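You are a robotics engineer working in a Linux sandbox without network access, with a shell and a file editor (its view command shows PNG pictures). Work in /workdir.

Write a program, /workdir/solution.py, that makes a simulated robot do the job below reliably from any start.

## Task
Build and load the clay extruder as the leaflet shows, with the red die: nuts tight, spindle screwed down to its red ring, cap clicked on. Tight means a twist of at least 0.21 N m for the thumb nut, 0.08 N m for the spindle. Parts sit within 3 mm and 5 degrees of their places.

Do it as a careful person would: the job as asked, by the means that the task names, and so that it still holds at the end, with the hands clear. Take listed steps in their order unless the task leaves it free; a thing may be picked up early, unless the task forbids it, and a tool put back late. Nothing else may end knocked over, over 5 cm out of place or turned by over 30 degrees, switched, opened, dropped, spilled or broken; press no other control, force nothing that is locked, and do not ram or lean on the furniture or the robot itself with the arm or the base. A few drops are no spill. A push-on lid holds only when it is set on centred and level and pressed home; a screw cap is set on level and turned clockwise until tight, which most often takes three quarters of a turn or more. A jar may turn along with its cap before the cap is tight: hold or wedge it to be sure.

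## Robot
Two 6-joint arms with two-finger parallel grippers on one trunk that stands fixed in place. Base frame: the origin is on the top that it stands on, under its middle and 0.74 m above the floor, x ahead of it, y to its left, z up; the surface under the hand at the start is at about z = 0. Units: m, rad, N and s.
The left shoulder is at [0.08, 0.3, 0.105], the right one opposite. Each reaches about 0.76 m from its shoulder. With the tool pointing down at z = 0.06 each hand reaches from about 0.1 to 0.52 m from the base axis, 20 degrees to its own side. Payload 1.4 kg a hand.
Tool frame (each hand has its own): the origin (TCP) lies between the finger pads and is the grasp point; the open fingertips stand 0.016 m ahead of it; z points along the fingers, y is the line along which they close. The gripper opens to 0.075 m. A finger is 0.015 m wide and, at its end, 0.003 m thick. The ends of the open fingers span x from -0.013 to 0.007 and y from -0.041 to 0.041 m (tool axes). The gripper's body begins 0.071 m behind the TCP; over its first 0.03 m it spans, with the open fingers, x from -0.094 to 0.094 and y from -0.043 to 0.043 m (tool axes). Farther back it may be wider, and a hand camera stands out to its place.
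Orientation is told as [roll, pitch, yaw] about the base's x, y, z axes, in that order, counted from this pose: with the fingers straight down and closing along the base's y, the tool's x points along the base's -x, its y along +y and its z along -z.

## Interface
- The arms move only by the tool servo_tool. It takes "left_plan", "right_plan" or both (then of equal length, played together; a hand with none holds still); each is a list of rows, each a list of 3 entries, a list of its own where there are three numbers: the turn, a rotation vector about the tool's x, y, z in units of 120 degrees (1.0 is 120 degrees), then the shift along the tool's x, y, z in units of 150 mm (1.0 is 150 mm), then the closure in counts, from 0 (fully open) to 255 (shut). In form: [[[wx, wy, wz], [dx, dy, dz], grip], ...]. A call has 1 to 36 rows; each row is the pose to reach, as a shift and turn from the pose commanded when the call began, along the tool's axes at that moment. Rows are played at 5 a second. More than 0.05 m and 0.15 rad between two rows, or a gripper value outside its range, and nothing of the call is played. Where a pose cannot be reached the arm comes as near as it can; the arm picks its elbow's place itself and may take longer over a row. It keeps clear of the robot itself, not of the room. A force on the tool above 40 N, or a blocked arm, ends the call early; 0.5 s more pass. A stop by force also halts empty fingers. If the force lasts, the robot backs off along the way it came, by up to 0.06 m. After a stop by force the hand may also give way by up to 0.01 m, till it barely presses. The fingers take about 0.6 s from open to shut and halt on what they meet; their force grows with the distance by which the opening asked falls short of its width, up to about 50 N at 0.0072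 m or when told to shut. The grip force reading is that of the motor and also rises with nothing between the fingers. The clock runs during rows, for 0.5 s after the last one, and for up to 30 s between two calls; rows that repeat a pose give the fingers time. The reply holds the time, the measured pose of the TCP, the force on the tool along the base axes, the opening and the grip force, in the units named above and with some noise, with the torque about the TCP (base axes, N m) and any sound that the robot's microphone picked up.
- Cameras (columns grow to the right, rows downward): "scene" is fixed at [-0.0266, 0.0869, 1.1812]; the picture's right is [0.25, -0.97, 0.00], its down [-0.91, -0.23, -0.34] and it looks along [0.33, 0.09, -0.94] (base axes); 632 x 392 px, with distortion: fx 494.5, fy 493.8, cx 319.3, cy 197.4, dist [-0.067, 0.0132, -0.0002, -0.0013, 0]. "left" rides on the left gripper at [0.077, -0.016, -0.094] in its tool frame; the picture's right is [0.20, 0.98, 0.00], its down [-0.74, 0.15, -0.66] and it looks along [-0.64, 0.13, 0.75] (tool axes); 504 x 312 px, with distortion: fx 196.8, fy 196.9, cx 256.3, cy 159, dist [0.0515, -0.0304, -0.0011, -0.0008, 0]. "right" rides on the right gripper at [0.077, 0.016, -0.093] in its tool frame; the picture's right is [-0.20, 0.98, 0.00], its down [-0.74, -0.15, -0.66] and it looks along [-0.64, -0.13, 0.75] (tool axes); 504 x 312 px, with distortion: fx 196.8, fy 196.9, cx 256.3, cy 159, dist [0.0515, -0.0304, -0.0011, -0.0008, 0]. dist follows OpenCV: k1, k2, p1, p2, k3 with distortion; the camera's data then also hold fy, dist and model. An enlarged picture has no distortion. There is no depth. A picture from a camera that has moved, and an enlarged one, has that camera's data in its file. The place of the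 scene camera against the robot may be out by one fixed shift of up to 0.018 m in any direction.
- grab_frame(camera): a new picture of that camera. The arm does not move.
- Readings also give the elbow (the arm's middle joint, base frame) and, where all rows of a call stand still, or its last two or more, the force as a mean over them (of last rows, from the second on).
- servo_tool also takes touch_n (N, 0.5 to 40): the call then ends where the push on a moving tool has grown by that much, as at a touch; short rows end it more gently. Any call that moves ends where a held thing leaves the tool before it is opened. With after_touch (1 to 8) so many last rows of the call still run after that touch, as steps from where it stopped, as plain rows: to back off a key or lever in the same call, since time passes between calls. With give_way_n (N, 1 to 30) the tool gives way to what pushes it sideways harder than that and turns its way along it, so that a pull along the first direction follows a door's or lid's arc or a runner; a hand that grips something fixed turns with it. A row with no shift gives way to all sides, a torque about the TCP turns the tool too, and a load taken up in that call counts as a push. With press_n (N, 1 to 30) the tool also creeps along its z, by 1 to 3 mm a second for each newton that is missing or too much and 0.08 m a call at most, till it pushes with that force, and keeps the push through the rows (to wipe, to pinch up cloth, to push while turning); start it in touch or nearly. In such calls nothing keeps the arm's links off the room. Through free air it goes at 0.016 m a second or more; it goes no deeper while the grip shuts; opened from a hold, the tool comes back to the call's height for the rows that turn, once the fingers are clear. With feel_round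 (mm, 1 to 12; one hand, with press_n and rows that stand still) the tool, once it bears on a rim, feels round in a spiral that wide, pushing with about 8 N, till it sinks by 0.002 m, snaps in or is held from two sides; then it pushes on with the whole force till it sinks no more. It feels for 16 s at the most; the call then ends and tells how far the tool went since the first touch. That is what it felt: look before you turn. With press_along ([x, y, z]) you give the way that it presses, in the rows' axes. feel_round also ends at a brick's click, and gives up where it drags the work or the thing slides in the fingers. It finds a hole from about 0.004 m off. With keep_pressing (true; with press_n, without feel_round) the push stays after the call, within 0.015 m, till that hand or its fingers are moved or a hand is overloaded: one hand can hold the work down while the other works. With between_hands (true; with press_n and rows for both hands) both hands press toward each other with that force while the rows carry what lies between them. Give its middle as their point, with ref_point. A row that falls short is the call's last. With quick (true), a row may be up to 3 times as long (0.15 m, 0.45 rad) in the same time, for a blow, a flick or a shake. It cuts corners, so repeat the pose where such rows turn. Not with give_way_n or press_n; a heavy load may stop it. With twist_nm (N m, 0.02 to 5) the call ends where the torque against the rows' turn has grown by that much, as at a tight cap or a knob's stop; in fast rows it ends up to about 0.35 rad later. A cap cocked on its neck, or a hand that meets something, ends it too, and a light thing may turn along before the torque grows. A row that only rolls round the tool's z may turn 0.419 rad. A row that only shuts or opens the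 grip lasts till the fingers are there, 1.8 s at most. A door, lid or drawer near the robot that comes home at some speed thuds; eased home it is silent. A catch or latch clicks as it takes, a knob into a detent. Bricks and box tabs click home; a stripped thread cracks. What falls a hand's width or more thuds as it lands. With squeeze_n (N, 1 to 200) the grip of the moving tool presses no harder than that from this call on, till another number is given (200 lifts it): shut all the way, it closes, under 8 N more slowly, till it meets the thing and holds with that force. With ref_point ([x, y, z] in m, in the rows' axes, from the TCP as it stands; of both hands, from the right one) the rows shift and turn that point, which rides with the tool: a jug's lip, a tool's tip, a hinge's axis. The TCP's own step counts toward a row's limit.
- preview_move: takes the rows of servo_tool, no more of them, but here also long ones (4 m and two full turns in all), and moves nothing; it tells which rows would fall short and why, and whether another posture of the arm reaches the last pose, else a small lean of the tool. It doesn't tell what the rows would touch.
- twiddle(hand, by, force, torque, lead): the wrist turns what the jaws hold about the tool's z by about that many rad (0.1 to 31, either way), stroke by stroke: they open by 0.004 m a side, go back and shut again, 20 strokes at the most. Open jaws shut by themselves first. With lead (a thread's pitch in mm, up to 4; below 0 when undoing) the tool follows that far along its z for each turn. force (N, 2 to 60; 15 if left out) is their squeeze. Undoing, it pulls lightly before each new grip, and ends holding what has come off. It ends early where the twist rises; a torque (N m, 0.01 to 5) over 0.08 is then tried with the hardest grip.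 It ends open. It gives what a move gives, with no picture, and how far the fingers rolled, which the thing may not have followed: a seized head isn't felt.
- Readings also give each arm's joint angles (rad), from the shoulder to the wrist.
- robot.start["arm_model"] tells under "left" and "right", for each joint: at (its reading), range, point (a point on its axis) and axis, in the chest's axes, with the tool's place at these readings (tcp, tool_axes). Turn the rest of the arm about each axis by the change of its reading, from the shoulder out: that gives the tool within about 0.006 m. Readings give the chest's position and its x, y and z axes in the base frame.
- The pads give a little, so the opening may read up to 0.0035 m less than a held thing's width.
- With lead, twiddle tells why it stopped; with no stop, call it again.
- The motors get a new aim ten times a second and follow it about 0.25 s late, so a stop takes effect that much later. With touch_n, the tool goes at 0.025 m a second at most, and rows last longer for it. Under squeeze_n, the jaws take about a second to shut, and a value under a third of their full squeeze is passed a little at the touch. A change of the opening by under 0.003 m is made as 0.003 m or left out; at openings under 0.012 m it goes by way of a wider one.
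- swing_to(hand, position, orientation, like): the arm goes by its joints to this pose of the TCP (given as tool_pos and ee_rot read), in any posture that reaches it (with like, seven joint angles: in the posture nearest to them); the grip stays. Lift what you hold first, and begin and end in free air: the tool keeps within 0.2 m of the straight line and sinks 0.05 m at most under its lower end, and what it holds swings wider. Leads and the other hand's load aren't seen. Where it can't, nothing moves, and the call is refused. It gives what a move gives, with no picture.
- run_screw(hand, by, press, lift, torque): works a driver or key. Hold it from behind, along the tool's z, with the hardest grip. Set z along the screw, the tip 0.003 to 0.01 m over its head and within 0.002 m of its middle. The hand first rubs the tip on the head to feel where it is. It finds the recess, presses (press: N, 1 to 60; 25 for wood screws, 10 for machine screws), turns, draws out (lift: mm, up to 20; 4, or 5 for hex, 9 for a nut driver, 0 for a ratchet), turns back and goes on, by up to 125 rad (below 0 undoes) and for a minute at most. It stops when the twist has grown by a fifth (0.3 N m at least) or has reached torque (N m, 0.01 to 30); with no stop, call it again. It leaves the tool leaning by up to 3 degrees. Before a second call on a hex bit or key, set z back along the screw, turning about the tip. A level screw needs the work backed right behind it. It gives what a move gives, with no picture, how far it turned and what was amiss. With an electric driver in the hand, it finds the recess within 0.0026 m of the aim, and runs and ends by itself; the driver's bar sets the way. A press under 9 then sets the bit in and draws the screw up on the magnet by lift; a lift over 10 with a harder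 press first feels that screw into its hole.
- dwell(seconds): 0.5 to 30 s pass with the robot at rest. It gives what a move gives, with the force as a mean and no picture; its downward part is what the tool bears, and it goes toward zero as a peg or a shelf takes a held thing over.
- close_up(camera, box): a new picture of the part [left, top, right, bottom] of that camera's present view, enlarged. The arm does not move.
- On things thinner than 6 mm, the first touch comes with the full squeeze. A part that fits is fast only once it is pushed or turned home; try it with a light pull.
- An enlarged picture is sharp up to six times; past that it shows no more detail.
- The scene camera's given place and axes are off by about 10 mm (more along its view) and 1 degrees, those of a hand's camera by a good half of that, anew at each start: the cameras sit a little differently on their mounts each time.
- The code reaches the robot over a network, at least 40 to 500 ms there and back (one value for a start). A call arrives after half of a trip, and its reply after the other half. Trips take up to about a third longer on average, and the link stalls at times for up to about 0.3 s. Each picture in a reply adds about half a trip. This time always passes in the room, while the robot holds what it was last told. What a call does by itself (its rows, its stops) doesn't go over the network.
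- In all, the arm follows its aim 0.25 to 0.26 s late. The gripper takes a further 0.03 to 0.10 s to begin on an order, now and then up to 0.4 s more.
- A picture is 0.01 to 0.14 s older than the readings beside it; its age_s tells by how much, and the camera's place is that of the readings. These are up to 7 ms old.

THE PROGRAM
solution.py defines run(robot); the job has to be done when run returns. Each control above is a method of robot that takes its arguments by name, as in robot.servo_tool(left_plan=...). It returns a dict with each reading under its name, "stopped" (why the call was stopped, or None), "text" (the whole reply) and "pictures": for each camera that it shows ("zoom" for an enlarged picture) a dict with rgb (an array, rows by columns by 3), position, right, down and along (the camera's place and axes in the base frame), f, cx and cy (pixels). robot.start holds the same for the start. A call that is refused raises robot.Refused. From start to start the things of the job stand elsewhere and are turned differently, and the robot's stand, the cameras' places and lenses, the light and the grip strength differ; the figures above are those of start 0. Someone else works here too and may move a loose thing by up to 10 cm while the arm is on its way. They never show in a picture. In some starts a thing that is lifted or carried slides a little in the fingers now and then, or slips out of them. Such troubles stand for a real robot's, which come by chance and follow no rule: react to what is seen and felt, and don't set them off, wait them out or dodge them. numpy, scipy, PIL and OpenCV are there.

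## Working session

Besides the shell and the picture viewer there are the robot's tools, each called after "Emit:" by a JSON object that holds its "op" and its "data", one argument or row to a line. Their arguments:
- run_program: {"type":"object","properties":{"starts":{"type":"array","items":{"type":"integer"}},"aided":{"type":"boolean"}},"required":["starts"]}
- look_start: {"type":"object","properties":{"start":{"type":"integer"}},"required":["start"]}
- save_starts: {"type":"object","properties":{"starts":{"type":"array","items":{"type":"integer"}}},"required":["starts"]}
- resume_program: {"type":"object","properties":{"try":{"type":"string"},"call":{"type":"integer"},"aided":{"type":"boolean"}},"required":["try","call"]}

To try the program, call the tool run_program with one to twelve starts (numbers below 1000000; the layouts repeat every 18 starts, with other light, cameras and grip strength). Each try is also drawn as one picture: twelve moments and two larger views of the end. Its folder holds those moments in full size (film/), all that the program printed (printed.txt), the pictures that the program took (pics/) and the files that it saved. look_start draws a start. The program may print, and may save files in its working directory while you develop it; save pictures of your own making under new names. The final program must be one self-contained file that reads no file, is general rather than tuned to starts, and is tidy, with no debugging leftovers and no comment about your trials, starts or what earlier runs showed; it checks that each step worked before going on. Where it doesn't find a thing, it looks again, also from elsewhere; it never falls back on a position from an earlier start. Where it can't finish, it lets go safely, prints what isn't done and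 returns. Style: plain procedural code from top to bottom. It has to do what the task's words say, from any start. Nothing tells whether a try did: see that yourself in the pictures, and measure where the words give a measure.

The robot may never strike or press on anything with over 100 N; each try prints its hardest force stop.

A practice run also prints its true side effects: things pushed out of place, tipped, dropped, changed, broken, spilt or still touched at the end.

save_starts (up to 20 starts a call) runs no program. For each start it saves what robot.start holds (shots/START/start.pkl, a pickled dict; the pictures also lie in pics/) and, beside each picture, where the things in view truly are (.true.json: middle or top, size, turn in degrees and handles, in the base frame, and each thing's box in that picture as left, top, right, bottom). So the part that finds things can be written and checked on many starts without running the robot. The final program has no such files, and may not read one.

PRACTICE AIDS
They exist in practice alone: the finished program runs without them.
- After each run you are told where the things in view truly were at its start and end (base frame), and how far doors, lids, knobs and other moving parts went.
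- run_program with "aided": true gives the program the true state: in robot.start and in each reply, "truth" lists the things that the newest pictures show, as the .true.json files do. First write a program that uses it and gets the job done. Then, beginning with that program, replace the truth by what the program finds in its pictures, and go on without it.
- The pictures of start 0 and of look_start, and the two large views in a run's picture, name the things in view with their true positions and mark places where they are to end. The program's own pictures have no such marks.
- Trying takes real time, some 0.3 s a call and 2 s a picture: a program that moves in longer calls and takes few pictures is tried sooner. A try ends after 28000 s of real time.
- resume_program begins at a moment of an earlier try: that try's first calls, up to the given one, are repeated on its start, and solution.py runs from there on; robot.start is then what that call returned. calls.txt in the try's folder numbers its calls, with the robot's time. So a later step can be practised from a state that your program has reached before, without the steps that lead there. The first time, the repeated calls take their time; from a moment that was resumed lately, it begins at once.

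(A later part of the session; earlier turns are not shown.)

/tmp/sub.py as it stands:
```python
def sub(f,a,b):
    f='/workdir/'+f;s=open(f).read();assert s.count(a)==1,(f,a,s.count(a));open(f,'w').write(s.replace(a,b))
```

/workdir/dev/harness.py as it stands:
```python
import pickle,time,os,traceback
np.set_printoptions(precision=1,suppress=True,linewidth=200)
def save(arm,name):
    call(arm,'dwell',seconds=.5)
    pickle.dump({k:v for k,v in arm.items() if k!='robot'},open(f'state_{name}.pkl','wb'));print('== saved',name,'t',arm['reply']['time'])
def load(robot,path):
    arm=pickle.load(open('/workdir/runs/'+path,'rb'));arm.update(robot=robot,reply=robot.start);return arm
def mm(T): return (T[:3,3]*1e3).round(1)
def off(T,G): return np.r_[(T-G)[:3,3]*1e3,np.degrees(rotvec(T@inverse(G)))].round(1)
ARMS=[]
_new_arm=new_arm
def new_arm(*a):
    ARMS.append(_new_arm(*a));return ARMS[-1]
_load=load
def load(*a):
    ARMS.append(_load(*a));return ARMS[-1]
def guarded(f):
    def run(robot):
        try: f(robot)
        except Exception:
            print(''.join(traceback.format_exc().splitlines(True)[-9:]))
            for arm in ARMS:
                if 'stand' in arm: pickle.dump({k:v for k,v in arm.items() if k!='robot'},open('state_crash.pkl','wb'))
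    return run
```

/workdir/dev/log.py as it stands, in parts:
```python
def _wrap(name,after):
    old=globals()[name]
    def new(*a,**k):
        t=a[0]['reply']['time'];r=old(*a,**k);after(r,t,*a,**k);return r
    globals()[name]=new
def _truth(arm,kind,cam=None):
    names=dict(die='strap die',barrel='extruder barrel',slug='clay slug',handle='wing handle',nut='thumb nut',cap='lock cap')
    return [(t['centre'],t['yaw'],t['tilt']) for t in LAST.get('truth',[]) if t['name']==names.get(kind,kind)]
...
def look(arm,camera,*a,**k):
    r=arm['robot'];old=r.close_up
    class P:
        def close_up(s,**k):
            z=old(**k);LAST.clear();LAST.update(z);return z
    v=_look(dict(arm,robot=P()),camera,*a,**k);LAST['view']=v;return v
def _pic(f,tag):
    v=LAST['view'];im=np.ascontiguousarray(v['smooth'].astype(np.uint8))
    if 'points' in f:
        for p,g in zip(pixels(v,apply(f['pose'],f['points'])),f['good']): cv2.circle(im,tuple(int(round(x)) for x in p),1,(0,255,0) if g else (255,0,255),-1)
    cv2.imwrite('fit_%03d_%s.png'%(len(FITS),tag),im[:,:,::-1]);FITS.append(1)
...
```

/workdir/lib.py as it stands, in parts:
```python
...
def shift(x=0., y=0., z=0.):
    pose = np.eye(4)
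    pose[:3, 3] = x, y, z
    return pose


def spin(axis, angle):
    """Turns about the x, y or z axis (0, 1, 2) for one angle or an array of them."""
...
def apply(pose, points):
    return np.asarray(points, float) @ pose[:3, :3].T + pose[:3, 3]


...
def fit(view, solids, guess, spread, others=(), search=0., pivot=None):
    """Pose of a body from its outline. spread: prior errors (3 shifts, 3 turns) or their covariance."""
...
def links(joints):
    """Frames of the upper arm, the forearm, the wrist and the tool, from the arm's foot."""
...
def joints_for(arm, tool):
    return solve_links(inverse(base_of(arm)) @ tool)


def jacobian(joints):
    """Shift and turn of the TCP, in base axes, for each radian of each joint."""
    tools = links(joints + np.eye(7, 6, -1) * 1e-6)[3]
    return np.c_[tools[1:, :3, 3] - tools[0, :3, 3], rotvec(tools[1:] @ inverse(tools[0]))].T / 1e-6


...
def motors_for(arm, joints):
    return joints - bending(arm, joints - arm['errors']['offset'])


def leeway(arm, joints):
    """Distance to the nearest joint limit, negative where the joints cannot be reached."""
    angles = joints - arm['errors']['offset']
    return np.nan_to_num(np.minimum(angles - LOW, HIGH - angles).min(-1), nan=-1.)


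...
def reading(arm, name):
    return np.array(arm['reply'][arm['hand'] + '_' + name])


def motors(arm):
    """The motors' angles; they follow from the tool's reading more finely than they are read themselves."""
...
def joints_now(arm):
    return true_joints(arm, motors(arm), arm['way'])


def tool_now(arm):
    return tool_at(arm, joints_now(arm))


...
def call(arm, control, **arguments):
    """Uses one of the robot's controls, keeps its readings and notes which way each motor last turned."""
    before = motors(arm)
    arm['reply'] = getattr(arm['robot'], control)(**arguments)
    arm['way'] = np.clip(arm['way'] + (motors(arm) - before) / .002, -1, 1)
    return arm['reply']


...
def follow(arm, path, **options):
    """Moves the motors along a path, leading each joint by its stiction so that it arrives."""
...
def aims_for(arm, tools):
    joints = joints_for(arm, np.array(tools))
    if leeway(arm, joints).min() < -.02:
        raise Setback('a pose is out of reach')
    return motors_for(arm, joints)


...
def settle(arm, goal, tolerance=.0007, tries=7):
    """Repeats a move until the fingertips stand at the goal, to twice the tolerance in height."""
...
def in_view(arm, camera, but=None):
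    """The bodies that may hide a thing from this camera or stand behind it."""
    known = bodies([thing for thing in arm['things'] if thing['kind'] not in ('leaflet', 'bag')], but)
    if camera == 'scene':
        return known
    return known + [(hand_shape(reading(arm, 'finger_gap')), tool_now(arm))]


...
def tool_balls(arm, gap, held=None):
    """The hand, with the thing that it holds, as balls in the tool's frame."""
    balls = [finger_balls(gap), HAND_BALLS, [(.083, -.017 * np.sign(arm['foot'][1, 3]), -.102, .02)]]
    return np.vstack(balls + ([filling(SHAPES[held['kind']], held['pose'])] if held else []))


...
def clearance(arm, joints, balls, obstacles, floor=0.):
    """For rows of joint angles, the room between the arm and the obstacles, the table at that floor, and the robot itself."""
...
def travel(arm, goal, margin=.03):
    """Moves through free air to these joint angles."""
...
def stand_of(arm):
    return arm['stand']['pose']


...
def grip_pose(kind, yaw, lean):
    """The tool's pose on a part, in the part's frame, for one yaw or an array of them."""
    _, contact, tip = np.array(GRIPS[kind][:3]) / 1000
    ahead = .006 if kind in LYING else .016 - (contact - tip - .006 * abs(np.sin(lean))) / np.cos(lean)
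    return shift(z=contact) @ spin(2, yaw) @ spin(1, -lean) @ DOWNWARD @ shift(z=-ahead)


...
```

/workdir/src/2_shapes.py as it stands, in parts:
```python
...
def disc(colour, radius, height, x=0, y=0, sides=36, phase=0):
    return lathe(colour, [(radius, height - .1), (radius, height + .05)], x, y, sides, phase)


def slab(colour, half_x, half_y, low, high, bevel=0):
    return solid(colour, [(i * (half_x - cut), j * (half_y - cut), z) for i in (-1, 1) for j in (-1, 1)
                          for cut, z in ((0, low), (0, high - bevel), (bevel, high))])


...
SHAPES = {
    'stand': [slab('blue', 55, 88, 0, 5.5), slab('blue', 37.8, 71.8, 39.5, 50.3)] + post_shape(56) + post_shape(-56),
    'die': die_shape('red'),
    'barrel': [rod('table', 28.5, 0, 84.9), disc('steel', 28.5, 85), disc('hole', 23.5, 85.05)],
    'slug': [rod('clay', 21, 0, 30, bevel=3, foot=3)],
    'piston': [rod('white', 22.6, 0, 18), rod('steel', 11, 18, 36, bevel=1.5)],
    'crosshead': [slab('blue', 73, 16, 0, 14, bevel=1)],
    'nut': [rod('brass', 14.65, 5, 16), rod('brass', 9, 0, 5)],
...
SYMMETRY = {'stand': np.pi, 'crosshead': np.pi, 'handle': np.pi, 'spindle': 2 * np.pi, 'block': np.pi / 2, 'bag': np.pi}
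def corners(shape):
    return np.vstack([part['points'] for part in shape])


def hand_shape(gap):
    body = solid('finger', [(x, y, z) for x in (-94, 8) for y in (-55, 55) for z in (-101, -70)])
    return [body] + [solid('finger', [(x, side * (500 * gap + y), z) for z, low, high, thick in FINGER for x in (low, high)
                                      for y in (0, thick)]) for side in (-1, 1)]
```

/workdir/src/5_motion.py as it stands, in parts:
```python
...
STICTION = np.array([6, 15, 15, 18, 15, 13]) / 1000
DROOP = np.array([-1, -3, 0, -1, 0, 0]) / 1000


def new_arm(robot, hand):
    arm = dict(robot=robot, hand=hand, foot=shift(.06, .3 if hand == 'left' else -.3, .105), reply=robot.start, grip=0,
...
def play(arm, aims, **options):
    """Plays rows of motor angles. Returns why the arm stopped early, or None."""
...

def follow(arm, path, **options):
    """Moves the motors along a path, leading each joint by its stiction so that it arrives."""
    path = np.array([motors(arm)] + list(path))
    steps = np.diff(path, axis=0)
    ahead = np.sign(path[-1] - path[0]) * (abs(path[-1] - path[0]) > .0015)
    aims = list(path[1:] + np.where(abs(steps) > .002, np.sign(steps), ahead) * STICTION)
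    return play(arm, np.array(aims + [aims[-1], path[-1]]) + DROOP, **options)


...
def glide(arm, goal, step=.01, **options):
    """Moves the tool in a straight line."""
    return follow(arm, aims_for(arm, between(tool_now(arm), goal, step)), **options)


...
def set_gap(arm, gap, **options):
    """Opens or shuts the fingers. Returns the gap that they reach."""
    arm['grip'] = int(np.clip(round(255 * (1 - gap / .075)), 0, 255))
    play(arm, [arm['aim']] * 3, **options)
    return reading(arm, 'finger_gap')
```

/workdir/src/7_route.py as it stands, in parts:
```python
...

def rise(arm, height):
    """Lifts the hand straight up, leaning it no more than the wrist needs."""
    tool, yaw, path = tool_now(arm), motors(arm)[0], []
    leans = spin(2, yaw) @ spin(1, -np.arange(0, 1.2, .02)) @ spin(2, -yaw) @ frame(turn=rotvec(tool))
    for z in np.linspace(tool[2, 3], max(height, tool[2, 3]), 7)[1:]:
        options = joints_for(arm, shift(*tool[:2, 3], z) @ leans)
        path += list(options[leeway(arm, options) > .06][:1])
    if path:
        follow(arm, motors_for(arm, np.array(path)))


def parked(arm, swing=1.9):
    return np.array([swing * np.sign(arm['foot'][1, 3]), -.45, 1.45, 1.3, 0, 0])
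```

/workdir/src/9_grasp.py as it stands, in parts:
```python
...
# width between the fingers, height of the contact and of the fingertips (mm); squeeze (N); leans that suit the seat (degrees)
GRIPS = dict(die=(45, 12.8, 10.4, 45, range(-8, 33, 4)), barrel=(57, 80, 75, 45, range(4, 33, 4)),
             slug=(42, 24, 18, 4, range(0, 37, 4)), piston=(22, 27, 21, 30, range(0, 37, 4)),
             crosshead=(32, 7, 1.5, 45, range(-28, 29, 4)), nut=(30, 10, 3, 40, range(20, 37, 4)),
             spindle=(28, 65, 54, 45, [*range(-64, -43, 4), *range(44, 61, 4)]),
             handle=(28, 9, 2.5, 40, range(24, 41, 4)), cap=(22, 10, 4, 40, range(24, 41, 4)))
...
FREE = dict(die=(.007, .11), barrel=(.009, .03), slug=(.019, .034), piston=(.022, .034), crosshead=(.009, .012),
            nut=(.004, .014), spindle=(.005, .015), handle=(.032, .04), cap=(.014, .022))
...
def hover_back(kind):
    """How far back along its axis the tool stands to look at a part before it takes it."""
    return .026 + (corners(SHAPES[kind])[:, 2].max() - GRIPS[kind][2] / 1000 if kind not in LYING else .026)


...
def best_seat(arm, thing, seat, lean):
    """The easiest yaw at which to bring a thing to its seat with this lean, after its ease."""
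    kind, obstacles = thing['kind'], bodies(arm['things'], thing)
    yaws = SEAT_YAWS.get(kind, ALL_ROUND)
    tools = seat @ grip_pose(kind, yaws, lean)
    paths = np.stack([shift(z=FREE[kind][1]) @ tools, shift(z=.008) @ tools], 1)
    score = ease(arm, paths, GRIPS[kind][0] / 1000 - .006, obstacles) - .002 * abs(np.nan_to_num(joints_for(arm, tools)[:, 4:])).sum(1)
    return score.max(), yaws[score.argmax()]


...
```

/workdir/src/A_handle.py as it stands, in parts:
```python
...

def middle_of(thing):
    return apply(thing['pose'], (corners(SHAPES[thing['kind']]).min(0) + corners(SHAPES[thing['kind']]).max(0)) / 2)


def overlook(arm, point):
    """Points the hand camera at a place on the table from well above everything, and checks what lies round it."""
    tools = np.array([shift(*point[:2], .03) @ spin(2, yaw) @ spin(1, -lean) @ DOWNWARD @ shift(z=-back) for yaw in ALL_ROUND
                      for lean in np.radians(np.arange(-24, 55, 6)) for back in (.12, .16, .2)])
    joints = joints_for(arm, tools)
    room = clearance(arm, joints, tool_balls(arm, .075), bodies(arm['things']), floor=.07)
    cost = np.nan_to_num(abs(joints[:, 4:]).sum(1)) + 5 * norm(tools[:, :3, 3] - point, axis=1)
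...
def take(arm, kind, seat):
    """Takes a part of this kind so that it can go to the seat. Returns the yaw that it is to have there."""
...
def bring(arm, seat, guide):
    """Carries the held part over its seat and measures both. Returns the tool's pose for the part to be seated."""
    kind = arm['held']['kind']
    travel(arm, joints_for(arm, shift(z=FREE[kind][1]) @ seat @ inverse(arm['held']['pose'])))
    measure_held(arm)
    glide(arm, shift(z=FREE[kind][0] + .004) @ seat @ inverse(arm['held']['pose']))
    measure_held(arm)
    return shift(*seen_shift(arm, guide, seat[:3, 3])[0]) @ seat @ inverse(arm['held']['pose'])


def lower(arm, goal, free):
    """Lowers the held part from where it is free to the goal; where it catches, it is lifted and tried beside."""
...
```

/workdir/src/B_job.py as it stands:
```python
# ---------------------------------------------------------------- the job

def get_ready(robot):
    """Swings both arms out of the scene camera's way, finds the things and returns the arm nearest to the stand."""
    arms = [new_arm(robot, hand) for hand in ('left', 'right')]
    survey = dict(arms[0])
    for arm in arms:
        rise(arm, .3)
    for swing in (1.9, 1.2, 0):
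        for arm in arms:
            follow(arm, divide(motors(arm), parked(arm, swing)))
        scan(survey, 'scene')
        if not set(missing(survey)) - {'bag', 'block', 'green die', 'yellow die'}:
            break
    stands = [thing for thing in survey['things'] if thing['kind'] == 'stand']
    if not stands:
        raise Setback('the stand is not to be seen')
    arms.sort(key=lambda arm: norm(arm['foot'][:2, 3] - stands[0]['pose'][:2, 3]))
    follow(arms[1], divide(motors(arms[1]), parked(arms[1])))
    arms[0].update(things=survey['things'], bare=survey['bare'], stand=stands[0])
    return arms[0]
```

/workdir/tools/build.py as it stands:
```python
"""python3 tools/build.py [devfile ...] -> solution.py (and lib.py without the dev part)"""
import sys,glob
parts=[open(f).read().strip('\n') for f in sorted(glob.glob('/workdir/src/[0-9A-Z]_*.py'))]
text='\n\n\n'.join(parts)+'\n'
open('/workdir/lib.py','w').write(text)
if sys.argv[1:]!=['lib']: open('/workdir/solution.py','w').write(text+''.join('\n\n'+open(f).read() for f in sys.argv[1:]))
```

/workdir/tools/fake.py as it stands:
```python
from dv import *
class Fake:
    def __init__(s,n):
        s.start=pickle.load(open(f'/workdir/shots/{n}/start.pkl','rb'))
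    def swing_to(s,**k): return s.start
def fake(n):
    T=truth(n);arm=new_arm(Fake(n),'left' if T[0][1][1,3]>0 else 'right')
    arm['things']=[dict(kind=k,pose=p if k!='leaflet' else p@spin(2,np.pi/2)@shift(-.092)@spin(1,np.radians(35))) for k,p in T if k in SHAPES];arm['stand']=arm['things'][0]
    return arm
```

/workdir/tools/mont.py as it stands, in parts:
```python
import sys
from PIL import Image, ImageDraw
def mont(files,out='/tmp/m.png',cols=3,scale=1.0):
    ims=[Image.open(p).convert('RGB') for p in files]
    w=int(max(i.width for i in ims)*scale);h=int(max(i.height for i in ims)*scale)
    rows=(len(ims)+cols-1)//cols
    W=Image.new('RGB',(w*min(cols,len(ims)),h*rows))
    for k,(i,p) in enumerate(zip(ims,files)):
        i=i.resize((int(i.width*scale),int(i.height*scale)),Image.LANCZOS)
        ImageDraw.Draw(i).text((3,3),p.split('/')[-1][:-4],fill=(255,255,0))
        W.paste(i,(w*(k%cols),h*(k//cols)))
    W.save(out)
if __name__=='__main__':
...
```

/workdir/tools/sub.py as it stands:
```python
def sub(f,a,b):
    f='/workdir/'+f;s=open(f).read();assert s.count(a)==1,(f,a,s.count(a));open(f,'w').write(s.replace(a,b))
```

```bash
cd /workdir
cat > dev/t2.py <<'E'
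def run(robot):
    arm=load(robot,'022_start7/state_took_barrel60.pkl');S=stand_of(arm);H=arm['held']['pose'];out=[]
    for dy,dz,side in((.12,.14,0),(.12,.14,.4),(.15,.1,-.4)):
        base=shift(-.08,dy,dz)@shift(*S[:3,3])@spin(0,side)
        c=[base@spin(2,y)@inverse(H) for y in (0,np.pi)];T=max(c,key=lambda T:leeway(arm,joints_for(arm,T)))
        q=joints_for(arm,T);travel(arm,q);m=motors_for(arm,q);E=[];F=[]
        for s in (1,-1,1,-1):
            follow(arm,[m+s*.04]);follow(arm,[m]);call(arm,'dwell',seconds=.6);E.append(motors(arm)-m);F.append(np.r_[reading(arm,'wrist_force'),reading(arm,'torque')])
        J=jacobian(q);r=apply(T@H,[0,0,.0425])-T[:3,3];tau=J.T@np.r_[0,0,-1,np.cross(r,[0,0,-1])]
        print('err',np.array(E)*1e3,'mean',np.mean(E,0)*1e3,'\ntau/N mm',tau*1e3,'F',np.mean(F,0)*[1,1,1,100,100,100])
run=guarded(run)
E
python3 tools/build.py dev/harness.py dev/log.py dev/t2.py
```

```text
(no output)
```

Emit:
{"op": "resume_program", "data": {
  "try": "022_start7",
  "call": 171
}}

```text
start 7: the program ran to its end; ended at 355 s after 39 calls; force stops 0; side effects: extruder barrel is still touched; picture: runs/024_start7/film.png
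truly, at the start (base frame, m): strap die middle [0.232, 0.298, 0.008], turned -24.0 degrees; extruder barrel middle [0.149, 0.429, 0.043], turned 46.0 degrees; clay slug middle [0.473, 0.282, 0.015], turned -59.0 degrees; clay slug middle [0.362, 0.603, 0.015], turned -4.0 degrees; piston middle [0.463, 0.561, 0.018], turned 74.0 degrees; crosshead middle [0.158, 0.078, 0.007], turned -6.0 degrees; wing handle middle [0.207, 0.179, 0.009], turned -36.0 degrees; thumb nut middle [0.464, 0.361, 0.008], turned 102.0 degrees; thumb nut middle [0.311, 0.169, 0.008], turned 78.0 degrees; spindle middle [0.524, 0.174, 0.013], turned 5.0 degrees; lock cap middle [0.274, 0.073, 0.009], turned 115.0 degrees; long ware board middle [0.48, -0.2, 0.006], turned -88.0 degrees; star die middle [0.255, 0.43, 0.008], turned -70.0 degrees; spindle block middle [0.425, 0.1, 0.017], turned -90.0 degrees; leaflet middle [0.636, 0.525, 0.133], turned -89.0 degrees; coil die middle [0.265, 0.61, 0.008], turned -70.0 degrees
truly, at the end (base frame, m): strap die middle [0.152, 0.307, 0.008], turned 38.0 degrees; extruder barrel middle [0.279, 0.469, 0.138], turned -43.0 degrees; clay slug middle [0.362, 0.603, 0.015], turned -4.0 degrees; piston middle [0.463, 0.561, 0.018], turned 74.0 degrees; crosshead middle [0.158, 0.078, 0.007], turned -6.0 degrees; wing handle middle [0.207, 0.179, 0.009], turned -36.0 degrees; thumb nut middle [0.464, 0.361, 0.008], turned 102.0 degrees; thumb nut middle [0.311, 0.169, 0.008], turned 78.0 degrees; spindle middle [0.524, 0.174, 0.013], turned 5.0 degrees; lock cap middle [0.274, 0.073, 0.009], turned 115.0 degrees; star die middle [0.255, 0.43, 0.008], turned -70.0 degrees; coil die middle [0.265, 0.61, 0.008], turned -70.0 degrees; leaflet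 middle [0.636, 0.525, 0.133], turned -89.0 degrees; bagged clay middle [0.45, 0.85, 0.043], turned -94.0 degrees
err [[  3.6  -4.4  13.1  10.4  10.7   3. ]
 [-12.1   9.1   1.5  10.9   3.7   2.1]
 [  9.8  -9.   20.7   9.7   5.5  -0.4]
 [ -9.   11.2   6.8   6.4   1.3   0.3]] mean [-1.9  1.7 10.5  9.3  5.3  1.3] 
tau/N mm [  0.  220.3 290.4  64.2  22.8   0.3] F [-0.2 -0.2 -1.9  1.2 -0.8  1.2]
err [[  3.2  -5.5  21.6  12.8  -5.8   8.9]
 [ -8.1  11.9   1.8  17.8 -20.4   5. ]
 [  0.1  -5.9  17.4  12.7  -7.8  11.1]
 [ -7.7  16.3  -0.3  12.7 -19.8   4. ]] mean [ -3.1   4.2  10.1  14.  -13.5   7.2] 
tau/N mm [  0.  199.4 319.7  90.6 -69.4  23.3] F [-0.4  0.2 -2.2 -4.5  1.5 -1.5]
err [[  3.8   8.4   9.6 -11.   24.9  -1.6]
 [ -0.3  12.6  -0.7  -8.6   8.5 -13.6]
 [  2.9  12.9   7.1   0.4  26.4  -4.3]
 [ -2.    0.5   8.2  -9.6  11.1  -8.6]] mean [ 1.1  8.6  6.  -7.2 17.7 -7. ] 
tau/N mm [  0.  234.1 197.9 -49.3  82.6 -22.8] F [ 0.1  0.6 -1.8  5.   4.   0.5]
```

```bash
cd /workdir
python3 - <<'E'
import sys;sys.path.insert(0,'tools')
from sub import sub
sub('src/5_motion.py',"""DROOP = np.array([-1, -3, 0, -1, 0, 0]) / 1000
""","""DROOP = np.array([-1, -3, 0, -1, 0, 0]) / 1000
STIFFNESS = np.array([80, 80, 70, 11, 9, 8])
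WEIGHTS = dict(die=.3, barrel=1.85, slug=.7, piston=.8, crosshead=1.6, nut=.5, spindle=1., handle=.3, cap=.05)
""")
sub('src/5_motion.py','''def follow(arm, path, **options):
    """Moves the motors along a path, leading each joint by its stiction so that it arrives."""
    path = np.array([motors(arm)] + list(path))
    steps = np.diff(path, axis=0)
    ahead = np.sign(path[-1] - path[0]) * (abs(path[-1] - path[0]) > .0015)
    aims = list(path[1:] + np.where(abs(steps) > .002, np.sign(steps), ahead) * STICTION)
    return play(arm, np.array(aims + [aims[-1], path[-1]]) + DROOP, **options)
''','''def strain(arm, joints, push, twist):
    """How far the motors must aim beyond the joints to bear the held part, push it down and twist it clockwise."""
    if not arm['held']:
        return np.zeros(6)
    force = np.array([0, 0, WEIGHTS[arm['held']['kind']] - push])
    lever = links(joints)[3][:3, :3] @ middle_of(arm['held'])
    return jacobian(joints).T @ np.r_[force, np.cross(lever, force) - [0, 0, twist]] / STIFFNESS


def follow(arm, path, push=0., twist=0., **options):
    """Moves the motors along a path, leading each joint by its stiction so that it arrives."""
    path = np.array([motors(arm)] + list(path))
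    steps = np.diff(path, axis=0)
    ahead = np.sign(path[-1] - path[0]) * (abs(path[-1] - path[0]) > .0015)
    plain = np.array([row + DROOP + strain(arm, row, push, twist) for row in path[1:]])
    aims = list(plain + np.where(abs(steps) > .002, np.sign(steps), ahead) * STICTION)
    return play(arm, np.array(aims + [aims[-1], plain[-1]]), **options)
''')
sub('src/A_handle.py','''def middle_of(thing):
    return apply(thing['pose'], (corners(SHAPES[thing['kind']]).min(0) + corners(SHAPES[thing['kind']]).max(0)) / 2)


''','')
sub('src/2_shapes.py','''def hand_shape(gap):''','''def middle_of(thing):
    points = corners(SHAPES[thing['kind']])
    return apply(thing['pose'], (points.min(0) + points.max(0)) / 2)


def height_of(kind):
    return corners(SHAPES[kind])[:, 2].max()


def hand_shape(gap):''')
sub('src/9_grasp.py',"corners(SHAPES[kind])[:, 2].max() - GRIPS","height_of(kind) - GRIPS")
sub('src/2_shapes.py',"""[slab('blue', 73, 16, 0, 14, bevel=1)],""","""[slab('blue', 73, 16, 0, 14, bevel=1), disc('hole', 6.2, 14)] + [disc('hole', 4.7, 14, x) for x in (-56, 56)],""")
s=open('src/A_handle.py').read()
s+='''

def leave(arm):
    """Lets go of the held part where it is and lifts the fingers clear of it."""
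    kind, arm['held'] = arm['held']['kind'], None
    clear = height_of(kind) - GRIPS[kind][2] / 1000 + .008
    set_gap(arm, reading(arm, 'finger_gap') + .006)
    glide(arm, shift(z=clear) @ tool_now(arm))
    if FREE[kind][1] > clear + .03:
        set_gap(arm, .03)
        glide(arm, shift(z=FREE[kind][1] - clear) @ tool_now(arm))


def inspect(arm, kind, seat):
    """Measures a part that should be at this seat. Returns its pose and the share of its outline that fits."""
    shape, others = SHAPES[kind], in_view(arm, arm['hand'])
    view = look(arm, arm['hand'], apply(seat, corners(shape)), .02)
    spread = [.001, .001, .006, .05, .05, .03 if kind in SYMMETRY else .001]
    fits = [fit(view, shape, shift(z=z) @ seat, spread, others) for z in (0, .006, .012, -.006)]
    return max(fits, key=lambda found: found['score'])
'''
open('src/A_handle.py','w').write(s)
E
cat >> dev/log.py <<'E'
def _in(f,t,arm,kind,seat): print('  inspect',kind,off(f['pose'],seat),'%.2f/%d'%(f['score'],f['count']),_truth(arm,kind));_pic(f,'in_'+kind)
_wrap('inspect',_in)
E
cat > dev/t1.py <<'E'
def run(robot):
    arm=load(robot,'022_start7/state_took_die50.pkl')
    S=stand_of(arm);guide=arm['stand']
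    for k,z,zf in(('die',.052,.052),('barrel',.062,.062),('slug',.131,.068),('slug',.131,.098),('piston',.128,.128)):
        seat=S@shift(z=z)
        seat=seat@spin(2,take(arm,k,seat) if k!='die' else max((0,np.pi),key=lambda y:leeway(arm,joints_for(arm,seat@spin(2,y)@inverse(arm['held']['pose'])))))
        goal=bring(arm,seat,arm['stand']);lower(arm,goal,FREE[k][0]);leave(arm)
        th=dict(kind=k,pose=S@shift(z=zf),seated=True);inspect(arm,k,th['pose']);arm['things'].append(th)
    save(arm,'loaded')
    seat=S@shift(z=.19)@spin(1,-.22)@spin(2,np.pi/2);y=take(arm,'crosshead',seat);print(y);save(arm,'took_crosshead')
run=guarded(run)
E
python3 tools/build.py dev/harness.py dev/log.py dev/t1.py
```

```text
(no output)
```

Emit:
{"op": "resume_program", "data": {
  "try": "022_start7",
  "call": 131,
  "aided": true
}}

```text
start 7: the program ran to its end; ended at 565 s after 203 calls; force stops 0; side effects: extruder crosshead is still touched; picture: runs/025_start7/film.png
truly, at the start (base frame, m): strap die middle [0.232, 0.298, 0.008], turned -24.0 degrees; extruder barrel middle [0.149, 0.429, 0.043], turned 46.0 degrees; clay slug middle [0.473, 0.282, 0.015], turned -59.0 degrees; clay slug middle [0.362, 0.603, 0.015], turned -4.0 degrees; piston middle [0.463, 0.561, 0.018], turned 74.0 degrees; crosshead middle [0.158, 0.078, 0.007], turned -6.0 degrees; wing handle middle [0.207, 0.179, 0.009], turned -36.0 degrees; thumb nut middle [0.464, 0.361, 0.008], turned 102.0 degrees; thumb nut middle [0.311, 0.169, 0.008], turned 78.0 degrees; spindle middle [0.524, 0.174, 0.013], turned 5.0 degrees; lock cap middle [0.274, 0.073, 0.009], turned 115.0 degrees; long ware board middle [0.48, -0.2, 0.006], turned -88.0 degrees; star die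 middle [0.255, 0.43, 0.008], turned -70.0 degrees; spindle block middle [0.425, 0.1, 0.017], turned -90.0 degrees; leaflet middle [0.636, 0.525, 0.133], turned -89.0 degrees; coil die middle [0.265, 0.61, 0.008], turned -70.0 degrees
truly, at the end (base frame, m): strap die middle [0.164, 0.294, 0.008], turned -42.0 degrees; extruder barrel middle [0.36, 0.3, 0.095], turned -45.0 degrees; piston middle [0.359, 0.299, 0.131], turned 45.0 degrees; crosshead middle [0.158, 0.078, 0.029], turned -6.0 degrees; wing handle middle [0.207, 0.179, 0.009], turned -36.0 degrees; thumb nut middle [0.464, 0.361, 0.008], turned 102.0 degrees; thumb nut middle [0.311, 0.169, 0.008], turned 78.0 degrees; spindle middle [0.524, 0.174, 0.013], turned 5.0 degrees; lock cap middle [0.274, 0.073, 0.009], turned 115.0 degrees; spindle block middle [0.425, 0.1, 0.017], turned -90.0 degrees; star die middle [0.255, 0.43, 0.008], turned -70.0 degrees; long ware board middle [0.48, -0.2, 0.006], turned -88.0 degrees
 0.1 16.5] lean 32.9 side 0.8 [([0.357, 0.299, 0.12], -43.0, 1)]
  guide stand [ 0.9  0.3 -0.2] 0.65/117
  lower [-0.3 -1.   9.1] >4 [ 0.2 -0.9  5. ] >-2 [-0.2 -0.4 -1.2 -0.1  0.1 -0.1] [ 1.  -0.5 -1. ]
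  inspect barrel [  0.1  -0.5 -12.2  -0.    0.2   0. ] 0.65/127 [([0.36, 0.3, 0.095], -45.0, 0)]
  held 352 slug gap 41.2 fit 0.59/95 [ 1.3  0.  19. ] lean 6.9 side -0.5 [([0.473, 0.282, 0.015], -59.0, 0)]
  grasp 322 slug True lean 12 [346.9 602.1   0. ] gap 41.2
  held 359 slug gap 41.2 fit 0.29/39 [ 1.3  0.  19. ] lean 6.9 side -0.5 [([0.473, 0.282, 0.015], -59.0, 0)]
  held 362 slug gap 41.2 fit 0.20/28 [ 1.3  0.  19. ] lean 6.9 side -0.5 [([0.473, 0.282, 0.015], -59.0, 0)]
  guide stand [-0.1  0.4 -0.7] 0.77/179
  lower [ 0.9 -0.1 17.8] >12 [ 1.6 -0.1  9.9] >5 [ 1.5 -0.3  2.6] >-2 [ 1.3 -0.3 -5.3 -0.1  0.4  0.1] [ 2.   0.2 -1.6]
  inspect slug [ 0.  0.  0.  0.  0. -0.] 0.00/0 [([0.473, 0.282, 0.015], -59.0, 0), ([0.36, 0.3, 0.065], -135.0, 19)]
  held 432 slug gap 41.6 fit 0.46/76 [ 0.3  0.2 18.1] lean 10.8 side -0.6 [([0.474, 0.281, 0.034], -59.0, 1)]
  grasp 390 slug True lean 12 [459.3 283.2   0. ] gap 41.6
  held 438 slug gap 41.6 fit 0.33/52 [ 0.3  0.2 18.1] lean 10.8 side -0.6 [([0.363, 0.301, 0.18], -89.0, 2)]
  held 441 slug gap 41.6 fit 0.44/66 [ 0.3  0.2 18.1] lean 10.8 side -0.6 [([0.36, 0.3, 0.168], -89.0, 3)]
  guide stand [-0.3  0.2 -0.8] 0.73/163
  lower [ 1.  -0.6 17.3] >12 [ 0.5 -0.3  9.4] >5 [ 1.3 -0.1  4.1] >-2 [ 1.  -0.2 -4.2  0.   0.3 -0.2] [ 2.4  0.3 -0.4]
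  inspect slug [ 0.  0.  0.  0.  0. -0.] 0.00/0 [([0.36, 0.3, 0.096], -89.0, 16), ([0.36, 0.3, 0.065], -138.0, 16)]
  held 501 piston gap 20.8 fit 0.92/141 [-0.2 -0.1 20.1] lean 13.9 side 0.3 [([0.464, 0.56, 0.044], 74.0, 0)]
  grasp 471 piston True lean 12 [447.5 560.7   0. ] gap 20.8
  held 506 piston gap 20.8 fit 0.68/96 [ 0.3 -0.  19.8] lean 19.9 side 0.6 [([0.359, 0.298, 0.181], 44.0, 3)]
  held 509 piston gap 20.8 fit 0.61/80 [ 0.2 -0.1 20.1] lean 19.5 side 0.4 [([0.356, 0.3, 0.174], 44.0, 3)]
  guide stand [-0.4 -0.6 -0.8] 0.66/143
  lower [-0.4 -0.1 21.8] >14 [ 0.5 -0.5 13. ] >6 [ 0.7 -0.3  4.2] >-2 [ 0.8 -0.2 -3.5  0.   0.5 -0. ] [ 0.4  0.2 -0.1]
  inspect piston [-0.  -0.   5.3  0.1  0.  -0. ] 0.23/7 [([0.359, 0.299, 0.131], 45.0, 8)]
== saved loaded t 532.5
  held 562 crosshead gap 32.0 fit 0.76/126 [-1.4  0.4 15.2] lean -1.3 side -0.7 [([0.158, 0.078, 0.029], -6.0, 0)]
  grasp 538 crosshead True lean 0 [145.4  77.5   0. ] gap 32.0
0.0
== saved took_crosshead t 564.6
```

```bash
cd /workdir && head -8 runs/025_start7/printed.txt; python3 tools/mont.py 3 0.8 runs/025_start7/fit_00[0-4]*.png runs/025_start7/fit_*crosshead.png;  sed -n 1,25p runs/025_start7/calls.txt | tr '\n' ';'
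```

```text
  held 220 die gap 44.0 fit 0.94/174 [ 0.8 -0.  16. ] lean 16.8 side -0.1 [([0.362, 0.301, 0.168], -88.0, 1)]
  held 224 die gap 44.0 fit 0.95/179 [ 1.  -0.1 15.7] lean 16.9 side 0.3 [([0.359, 0.3, 0.074], -89.0, 1)]
  guide stand [-0.2 -0.1 -0.7] 0.80/180
  lower [ 0.2 -0.   7.8] >-2 [-0.1  0.1  0.  -0.1 -0.3  0.1] [-0.3  0.1  2. ]
  inspect die [-0.4 -0.2 -9.5  0.4  0.9 -0. ] 0.16/12 [([0.356, 0.3, 0.16], -89.0, 1)]
  held 282 barrel gap 56.4 fit 0.75/117 [-2.  -0.1 15. ] lean 31.7 side 0.5 [([0.149, 0.429, 0.065], 47.0, 0)]
  grasp 251 barrel True lean 32 [135.7 427.3   0. ] gap 56.4
  held 288 barrel gap 56.4 fit 0.57/128 [-2.8  0.1 16.8] lean 32.8 side 0.8 [([0.356, 0.299, 0.131], -43.0, 1)]
1 1.0 s swing_to;2 2.2 s swing_to;3 4.8 s servo_tool;4 7.9 s servo_tool;5 12.6 s servo_tool;6 17.4 s servo_tool;7 17.8 s close_up;8 19.6 s close_up;9 20.5 s close_up;10 21.4 s close_up;11 22.4 s close_up;12 23.2 s close_up;13 24.3 s close_up;14 25.0 s close_up;15 26.3 s close_up;16 27.1 s close_up;17 27.9 s close_up;18 28.8 s close_up;19 30.2 s close_up;20 31.1 s close_up;21 31.9 s close_up;22 32.8 s close_up;23 34.2 s close_up;24 35.1 s close_up;25 35.9 s close_up;
```

View /tmp/m.png

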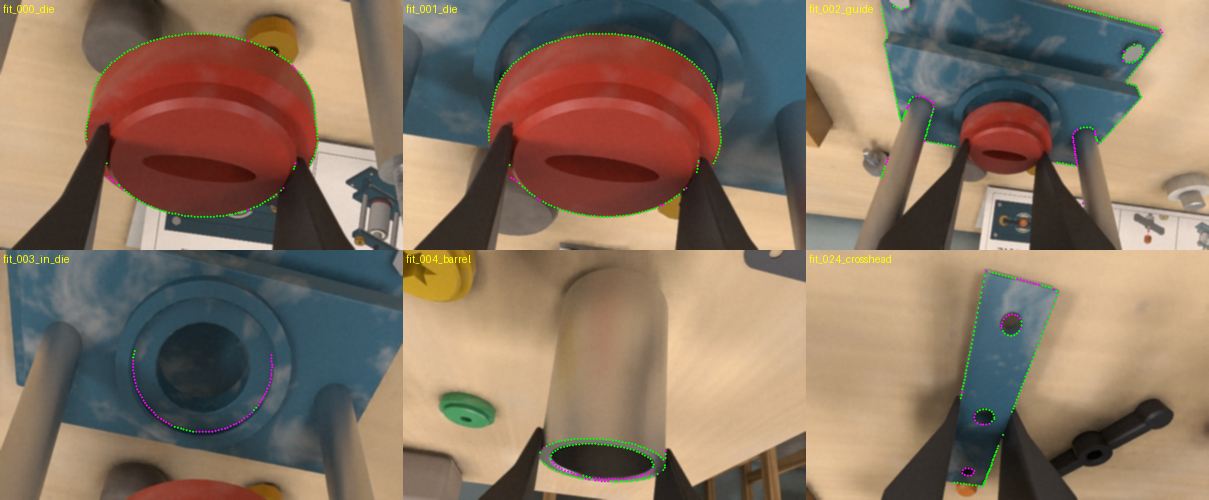

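```bash
cd /workdir && grep -n dwell runs/023_start7/calls.txt | tail -1; cat > dev/t2.py <<'E'
def run(robot):
    arm=load(robot,'023_start7/state_down.pkl');S=stand_of(arm);arm['held']=None;T=tool_now(arm)
    def show(tag):
        look(arm,'left',[S[:3,3]+[0,0,.06]],.04)
        print(tag,reading(arm,'finger_gap')*1e3,reading(arm,'grip_force'),off(tool_now(arm),T),reading(arm,'wrist_force'),_truth(arm,'die'));_pic({},'r')
    set_gap(arm,.05);show('open')
    for z in (.004,.008,.014,.02,.03):
        glide(arm,shift(z=z)@T);show(z)
run=guarded(run)
E
python3 tools/build.py dev/harness.py dev/log.py dev/t2.py
```

```text
140:140 232.4 s dwell
```

Emit:
{"op": "resume_program", "data": {
  "try": "023_start7",
  "call": 140,
  "aided": true
}}

```text
start 7: the program ran to its end; ended at 252 s after 12 calls; force stops 0; side effects: none; picture: runs/026_start7/film.png
truly, at the start (base frame, m): strap die middle [0.232, 0.298, 0.008], turned -24.0 degrees; extruder barrel middle [0.149, 0.429, 0.043], turned 46.0 degrees; clay slug middle [0.473, 0.282, 0.015], turned -59.0 degrees; clay slug middle [0.362, 0.603, 0.015], turned -4.0 degrees; piston middle [0.463, 0.561, 0.018], turned 74.0 degrees; crosshead middle [0.158, 0.078, 0.007], turned -6.0 degrees; wing handle middle [0.207, 0.179, 0.009], turned -36.0 degrees; thumb nut middle [0.464, 0.361, 0.008], turned 102.0 degrees; thumb nut middle [0.311, 0.169, 0.008], turned 78.0 degrees; spindle middle [0.524, 0.174, 0.013], turned 5.0 degrees; lock cap middle [0.274, 0.073, 0.009], turned 115.0 degrees; long ware board middle [0.48, -0.2, 0.006], turned -88.0 degrees; star die middle [0.255, 0.43, 0.008], turned -70.0 degrees; spindle block middle [0.425, 0.1, 0.017], turned -90.0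 degrees; leaflet middle [0.636, 0.525, 0.133], turned -89.0 degrees; coil die middle [0.265, 0.61, 0.008], turned -70.0 degrees
truly, at the end (base frame, m): strap die middle [0.359, 0.3, 0.06], turned -89.0 degrees; extruder barrel middle [0.149, 0.429, 0.043], turned 46.0 degrees; clay slug middle [0.473, 0.282, 0.015], turned -59.0 degrees; clay slug middle [0.362, 0.603, 0.015], turned -4.0 degrees; piston middle [0.463, 0.561, 0.018], turned 74.0 degrees; crosshead middle [0.158, 0.078, 0.007], turned -6.0 degrees; wing handle middle [0.207, 0.179, 0.009], turned -36.0 degrees; thumb nut middle [0.464, 0.361, 0.008], turned 102.0 degrees; thumb nut middle [0.311, 0.169, 0.008], turned 78.0 degrees; spindle middle [0.524, 0.174, 0.013], turned 5.0 degrees; lock cap middle [0.274, 0.073, 0.009], turned 115.0 degrees; star die middle [0.255, 0.43, 0.008], turned -70.0 degrees; spindle block middle [0.425, 0.1, 0.017], turned -90.0 degrees; coil die middle [0.265, 0.61, 0.008], turned -70.0 degrees; leaflet middle [0.636, 0.525, 0.133], turned -89.0 degrees
open 46.0 0.1 [ 0.   0.2 -0.  -0.  -0.1  0.1] [ 0.4 -0.9  2.9] [([0.359, 0.3, 0.06], -89.0, 0)]
0.004 46.0 0.0 [-0.  -0.   0.5  0.  -0.1  0.1] [ 0.  -0.1 -3.2] [([0.359, 0.3, 0.06], -89.0, 0)]
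0.008 46.0 0.1 [ 0.3 -0.2  1.2  0.  -0.   0. ] [-0.9 -0.5 -7. ] [([0.359, 0.3, 0.06], -89.0, 0)]
0.014 46.0 0.0 [ 0.3 -0.2  1.4  0.  -0.   0. ] [ -0.6   0.  -10.4] [([0.359, 0.3, 0.06], -89.0, 0)]
0.02 46.0 0.1 [-0.2 -0.6  1.7  0.   0.4  0. ] [ -0.1   1.9 -12.7] [([0.359, 0.3, 0.06], -89.0, 0)]
0.03 46.0 0.1 [-2.5 -0.3  2.6  0.1  2.1 -0. ] [ -0.4   0.5 -19.9] [([0.359, 0.3, 0.06], -89.0, 0)]
```

```bash
cd /workdir && cat > /tmp/g2.py <<'E'
import sys;sys.path.insert(0,'/workdir/tools')
from fake import *
for n in (7,1):
  arm=fake(n);S=stand_of(arm);obs=[(SHAPES['stand'],S)]
  print('start',n,'cols yaw',list(range(0,91,10)))
  for lean in (-32,-24,-16,-8,0,8,16,24,32,40,48,56,64):
    row=[]
    for yaw in range(0,91,10):
        best=0
        for sg in (1,-1):
            T=S@shift(z=.052)@grip_pose('die',np.radians(yaw*sg),np.radians(lean))
            q=joints_for(arm,np.array([T,shift(z=.02)@T]))
            if leeway(arm,q).min()<.03: continue
            for g in range(40,62):
                b=tool_balls(arm,g/1000)
                if clearance(arm,q,b,obs).min()<0: break
                best=max(best,g)
        row.append(best)
    print(lean,row)
E
python3 /tmp/g2.py
```

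```text
start 7 cols yaw [0, 10, 20, 30, 40, 50, 60, 70, 80, 90]
-32 [0, 0, 0, 0, 0, 0, 0, 0, 0, 0]
-24 [0, 0, 0, 0, 0, 0, 0, 0, 0, 0]
-16 [0, 0, 0, 0, 0, 0, 0, 0, 0, 0]
-8 [61, 47, 40, 0, 0, 0, 0, 0, 0, 0]
0 [49, 45, 40, 0, 0, 0, 0, 0, 0, 0]
8 [47, 45, 40, 0, 0, 0, 0, 0, 0, 0]
16 [47, 45, 41, 0, 0, 0, 0, 0, 0, 0]
24 [47, 45, 40, 0, 0, 0, 0, 0, 0, 0]
32 [47, 45, 40, 0, 0, 0, 0, 0, 0, 0]
40 [47, 45, 40, 0, 0, 0, 0, 0, 0, 0]
48 [61, 47, 40, 0, 0, 0, 0, 0, 0, 0]
56 [61, 61, 49, 0, 0, 0, 0, 0, 0, 0]
64 [61, 61, 61, 48, 0, 0, 0, 0, 0, 0]
start 1 cols yaw [0, 10, 20, 30, 40, 50, 60, 70, 80, 90]
-32 [0, 0, 0, 0, 0, 0, 0, 0, 0, 0]
-24 [0, 0, 0, 0, 0, 0, 0, 0, 0, 0]
-16 [0, 0, 0, 0, 0, 0, 0, 0, 0, 0]
-8 [61, 47, 40, 0, 0, 0, 0, 0, 0, 0]
0 [49, 45, 40, 0, 0, 0, 0, 0, 0, 0]
8 [47, 45, 40, 0, 0, 0, 0, 0, 0, 0]
16 [47, 45, 41, 0, 0, 0, 0, 0, 0, 0]
24 [47, 45, 40, 0, 0, 0, 0, 0, 0, 0]
32 [47, 45, 40, 0, 0, 0, 0, 0, 0, 0]
40 [47, 45, 40, 0, 0, 0, 0, 0, 0, 0]
48 [61, 47, 40, 0, 0, 0, 0, 0, 0, 0]
56 [61, 61, 49, 0, 0, 0, 0, 0, 0, 0]
64 [61, 61, 61, 48, 0, 0, 0, 0, 0, 0]
```

```bash
cd /workdir && cat > dev/t2.py <<'E'
def run(robot):
    arm=load(robot,'022_start7/state_cal.pkl');S=stand_of(arm);set_gap(arm,.03)
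    P=lambda l,dx=0,dz=0:shift(dx,0,dz)@S@shift(z=.052)@grip_pose('die',0,np.radians(l))
    travel(arm,joints_for(arm,P(8,0,.11)));glide(arm,P(4,0,.02))
    for l,dx in((0,0),(-4,0),(-4,.003),(-6,0),(-6,.003),(-8,0),(-8,.003),(-10,0),(-10,.003),(-12,0),(20,0),(40,0),(44,0),(44,-.003),(48,0),(48,-.003),(52,0)):
        try:
            glide(arm,P(l,dx));settle(arm,P(l,dx));o=off(tool_now(arm),P(l,dx))
            print(l,dx,'gap',set_gap(arm,.056)*1e3,o,'leeway %.2f'%leeway(arm,joints_now(arm)));set_gap(arm,.03)
        except Setback as e: print(l,e)
run=guarded(run)
E
python3 tools/build.py dev/harness.py dev/log.py dev/t2.py
```

```text
(no output)
```

Emit:
{"op": "resume_program", "data": {
  "try": "022_start7",
  "call": 87
}}

```text
start 7: the program ran to its end; ended at 410 s after 119 calls; force stops 0; side effects: none; picture: runs/027_start7/film.png
truly, at the start (base frame, m): strap die middle [0.232, 0.298, 0.008], turned -24.0 degrees; extruder barrel middle [0.149, 0.429, 0.043], turned 46.0 degrees; clay slug middle [0.473, 0.282, 0.015], turned -59.0 degrees; clay slug middle [0.362, 0.603, 0.015], turned -4.0 degrees; piston middle [0.463, 0.561, 0.018], turned 74.0 degrees; crosshead middle [0.158, 0.078, 0.007], turned -6.0 degrees; wing handle middle [0.207, 0.179, 0.009], turned -36.0 degrees; thumb nut middle [0.464, 0.361, 0.008], turned 102.0 degrees; thumb nut middle [0.311, 0.169, 0.008], turned 78.0 degrees; spindle middle [0.524, 0.174, 0.013], turned 5.0 degrees; lock cap middle [0.274, 0.073, 0.009], turned 115.0 degrees; long ware board middle [0.48, -0.2, 0.006], turned -88.0 degrees; star die middle [0.255, 0.43, 0.008], turned -70.0 degrees; spindle block middle [0.425, 0.1, 0.017], turned -90.0 degrees; leaflet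 middle [0.636, 0.525, 0.133], turned -89.0 degrees; coil die middle [0.265, 0.61, 0.008], turned -70.0 degrees
truly, at the end (base frame, m): strap die middle [0.232, 0.298, 0.008], turned -24.0 degrees; extruder barrel middle [0.149, 0.429, 0.043], turned 46.0 degrees; clay slug middle [0.473, 0.282, 0.015], turned -59.0 degrees; clay slug middle [0.362, 0.603, 0.015], turned -4.0 degrees; piston middle [0.463, 0.561, 0.018], turned 74.0 degrees; crosshead middle [0.158, 0.078, 0.007], turned -6.0 degrees; wing handle middle [0.207, 0.179, 0.009], turned -36.0 degrees; thumb nut middle [0.464, 0.361, 0.008], turned 102.0 degrees; thumb nut middle [0.311, 0.169, 0.008], turned 78.0 degrees; spindle middle [0.524, 0.174, 0.013], turned 5.0 degrees; lock cap middle [0.274, 0.073, 0.009], turned 115.0 degrees; star die middle [0.255, 0.43, 0.008], turned -70.0 degrees; spindle block middle [0.425, 0.1, 0.017], turned -90.0 degrees; coil die middle [0.265, 0.61, 0.008], turned -70.0 degrees; leaflet middle [0.636, 0.525, 0.133], turned -89.0 degrees
0 0 gap 46.0 [-0.1 -0.4  1.1 -0.1 -0.2 -0. ] leeway 0.43
-4 0 gap 46.4 [-0.5 -0.7  0.9 -0.1 -0.2 -0.1] leeway 0.35
-4 0.003 gap 48.0 [-0.6 -0.2  1.7  0.  -0.5 -0.1] leeway 0.35
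-6 0 gap 47.6 [-0.7 -0.1  0.2 -0.  -0.3 -0. ] leeway 0.32
-6 0.003 gap 55.599999999999994 [-0.8  0.1  1.2 -0.  -0.2 -0. ] leeway 0.32
-8 0 gap 55.599999999999994 [ 0.2  0.2  1.   0.  -0.4  0.1] leeway 0.29
-8 0.003 gap 55.599999999999994 [-0.6  0.1  2.   0.  -0.3  0.1] leeway 0.27
-10 0 gap 55.599999999999994 [-0.3 -0.2  2.4 -0.  -0.4 -0.1] leeway 0.24
-10 0.003 gap 55.599999999999994 [-0.7 -0.1  2.2 -0.  -0.2 -0.1] leeway 0.23
-12 0 gap 55.599999999999994 [-0.  -0.1  1.6  0.  -0.3 -0.1] leeway 0.20
20 0 gap 46.0 [-0.2  0.1  0.8  0.  -0.2 -0.1] leeway 0.80
40 0 gap 46.0 [-0.3  0.1  0.9  0.1  0.1  0. ] leeway 0.59
44 0 gap 46.4 [ 0.5 -0.3  0.9  0.1 -0.1 -0. ] leeway 0.52
44 -0.003 gap 47.6 [ 0.5 -0.1  0.8  0.  -0.2 -0.1] leeway 0.51
48 0 gap 49.6 [ 0.2 -0.5  0.9  0.  -0.2 -0.1] leeway 0.45
48 -0.003 gap 50.8 [ 0.4 -0.   0.2 -0.  -0.1 -0.1] leeway 0.44
52 0 gap 54.800000000000004 [ 0.1 -0.5  0.8  0.   0.2 -0.2] leeway 0.38
```

```bash
cd /workdir
python3 - <<'E'
import sys;sys.path.insert(0,'tools')
from sub import sub
s=open('src/7_route.py').read()
a=s.index('def rise(');b=s.index('def parked(')
s=s[:a]+'''def leaned(arm, tool, point=(0, 0, 0), spare=.06):
    """The tool's pose, leaned forward about one of its points no more than the wrist needs."""
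    pivot = apply(tool, point)
    options = shift(*pivot) @ spin(1, -np.arange(0, 1.2, .01)) @ shift(*-pivot) @ tool
    return options[np.argmax(leeway(arm, joints_for(arm, options)) > spare)]


def rise(arm, height):
    """Lifts the hand straight up by this height."""
    tool = tool_now(arm)
    follow(arm, aims_for(arm, [leaned(arm, shift(z=z) @ tool, spare=.02) for z in np.linspace(0, height, int(height / .015) + 2)[1:]]))


'''+s[b:]
open('src/7_route.py','w').write(s)
sub('src/B_job.py','rise(arm, .3)','rise(arm, .18)')
sub('src/9_grasp.py','range(-8, 33, 4)','(-14, -11)')
sub('src/9_grasp.py','shift(z=FREE[kind][1]) @ tools, shift','shift(z=min(FREE[kind][1], .035)) @ tools, shift')
sub('src/A_handle.py',"travel(arm, joints_for(arm, shift(z=FREE[kind][1]) @ seat @ inverse(arm['held']['pose'])))","travel(arm, joints_for(arm, leaned(arm, shift(z=FREE[kind][1]) @ seat @ inverse(arm['held']['pose']))))")
sub('src/A_handle.py',"    glide(arm, shift(z=clear) @ tool_now(arm))\n","    rise(arm, clear)\n")
sub('src/A_handle.py',"glide(arm, shift(z=FREE[kind][1] - clear) @ tool_now(arm))","rise(arm, FREE[kind][1] - clear)")
sub('dev/t1.py',"022_start7/state_took_die50.pkl","022_start7/state_cal.pkl")
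sub('dev/t1.py',"take(arm,k,seat) if k!='die' else max((0,np.pi),key=lambda y:leeway(arm,joints_for(arm,seat@spin(2,y)@inverse(arm['held']['pose']))))","take(arm,k,seat)")
E
python3 tools/build.py dev/harness.py dev/log.py dev/t1.py
```

```text
(no output)
```

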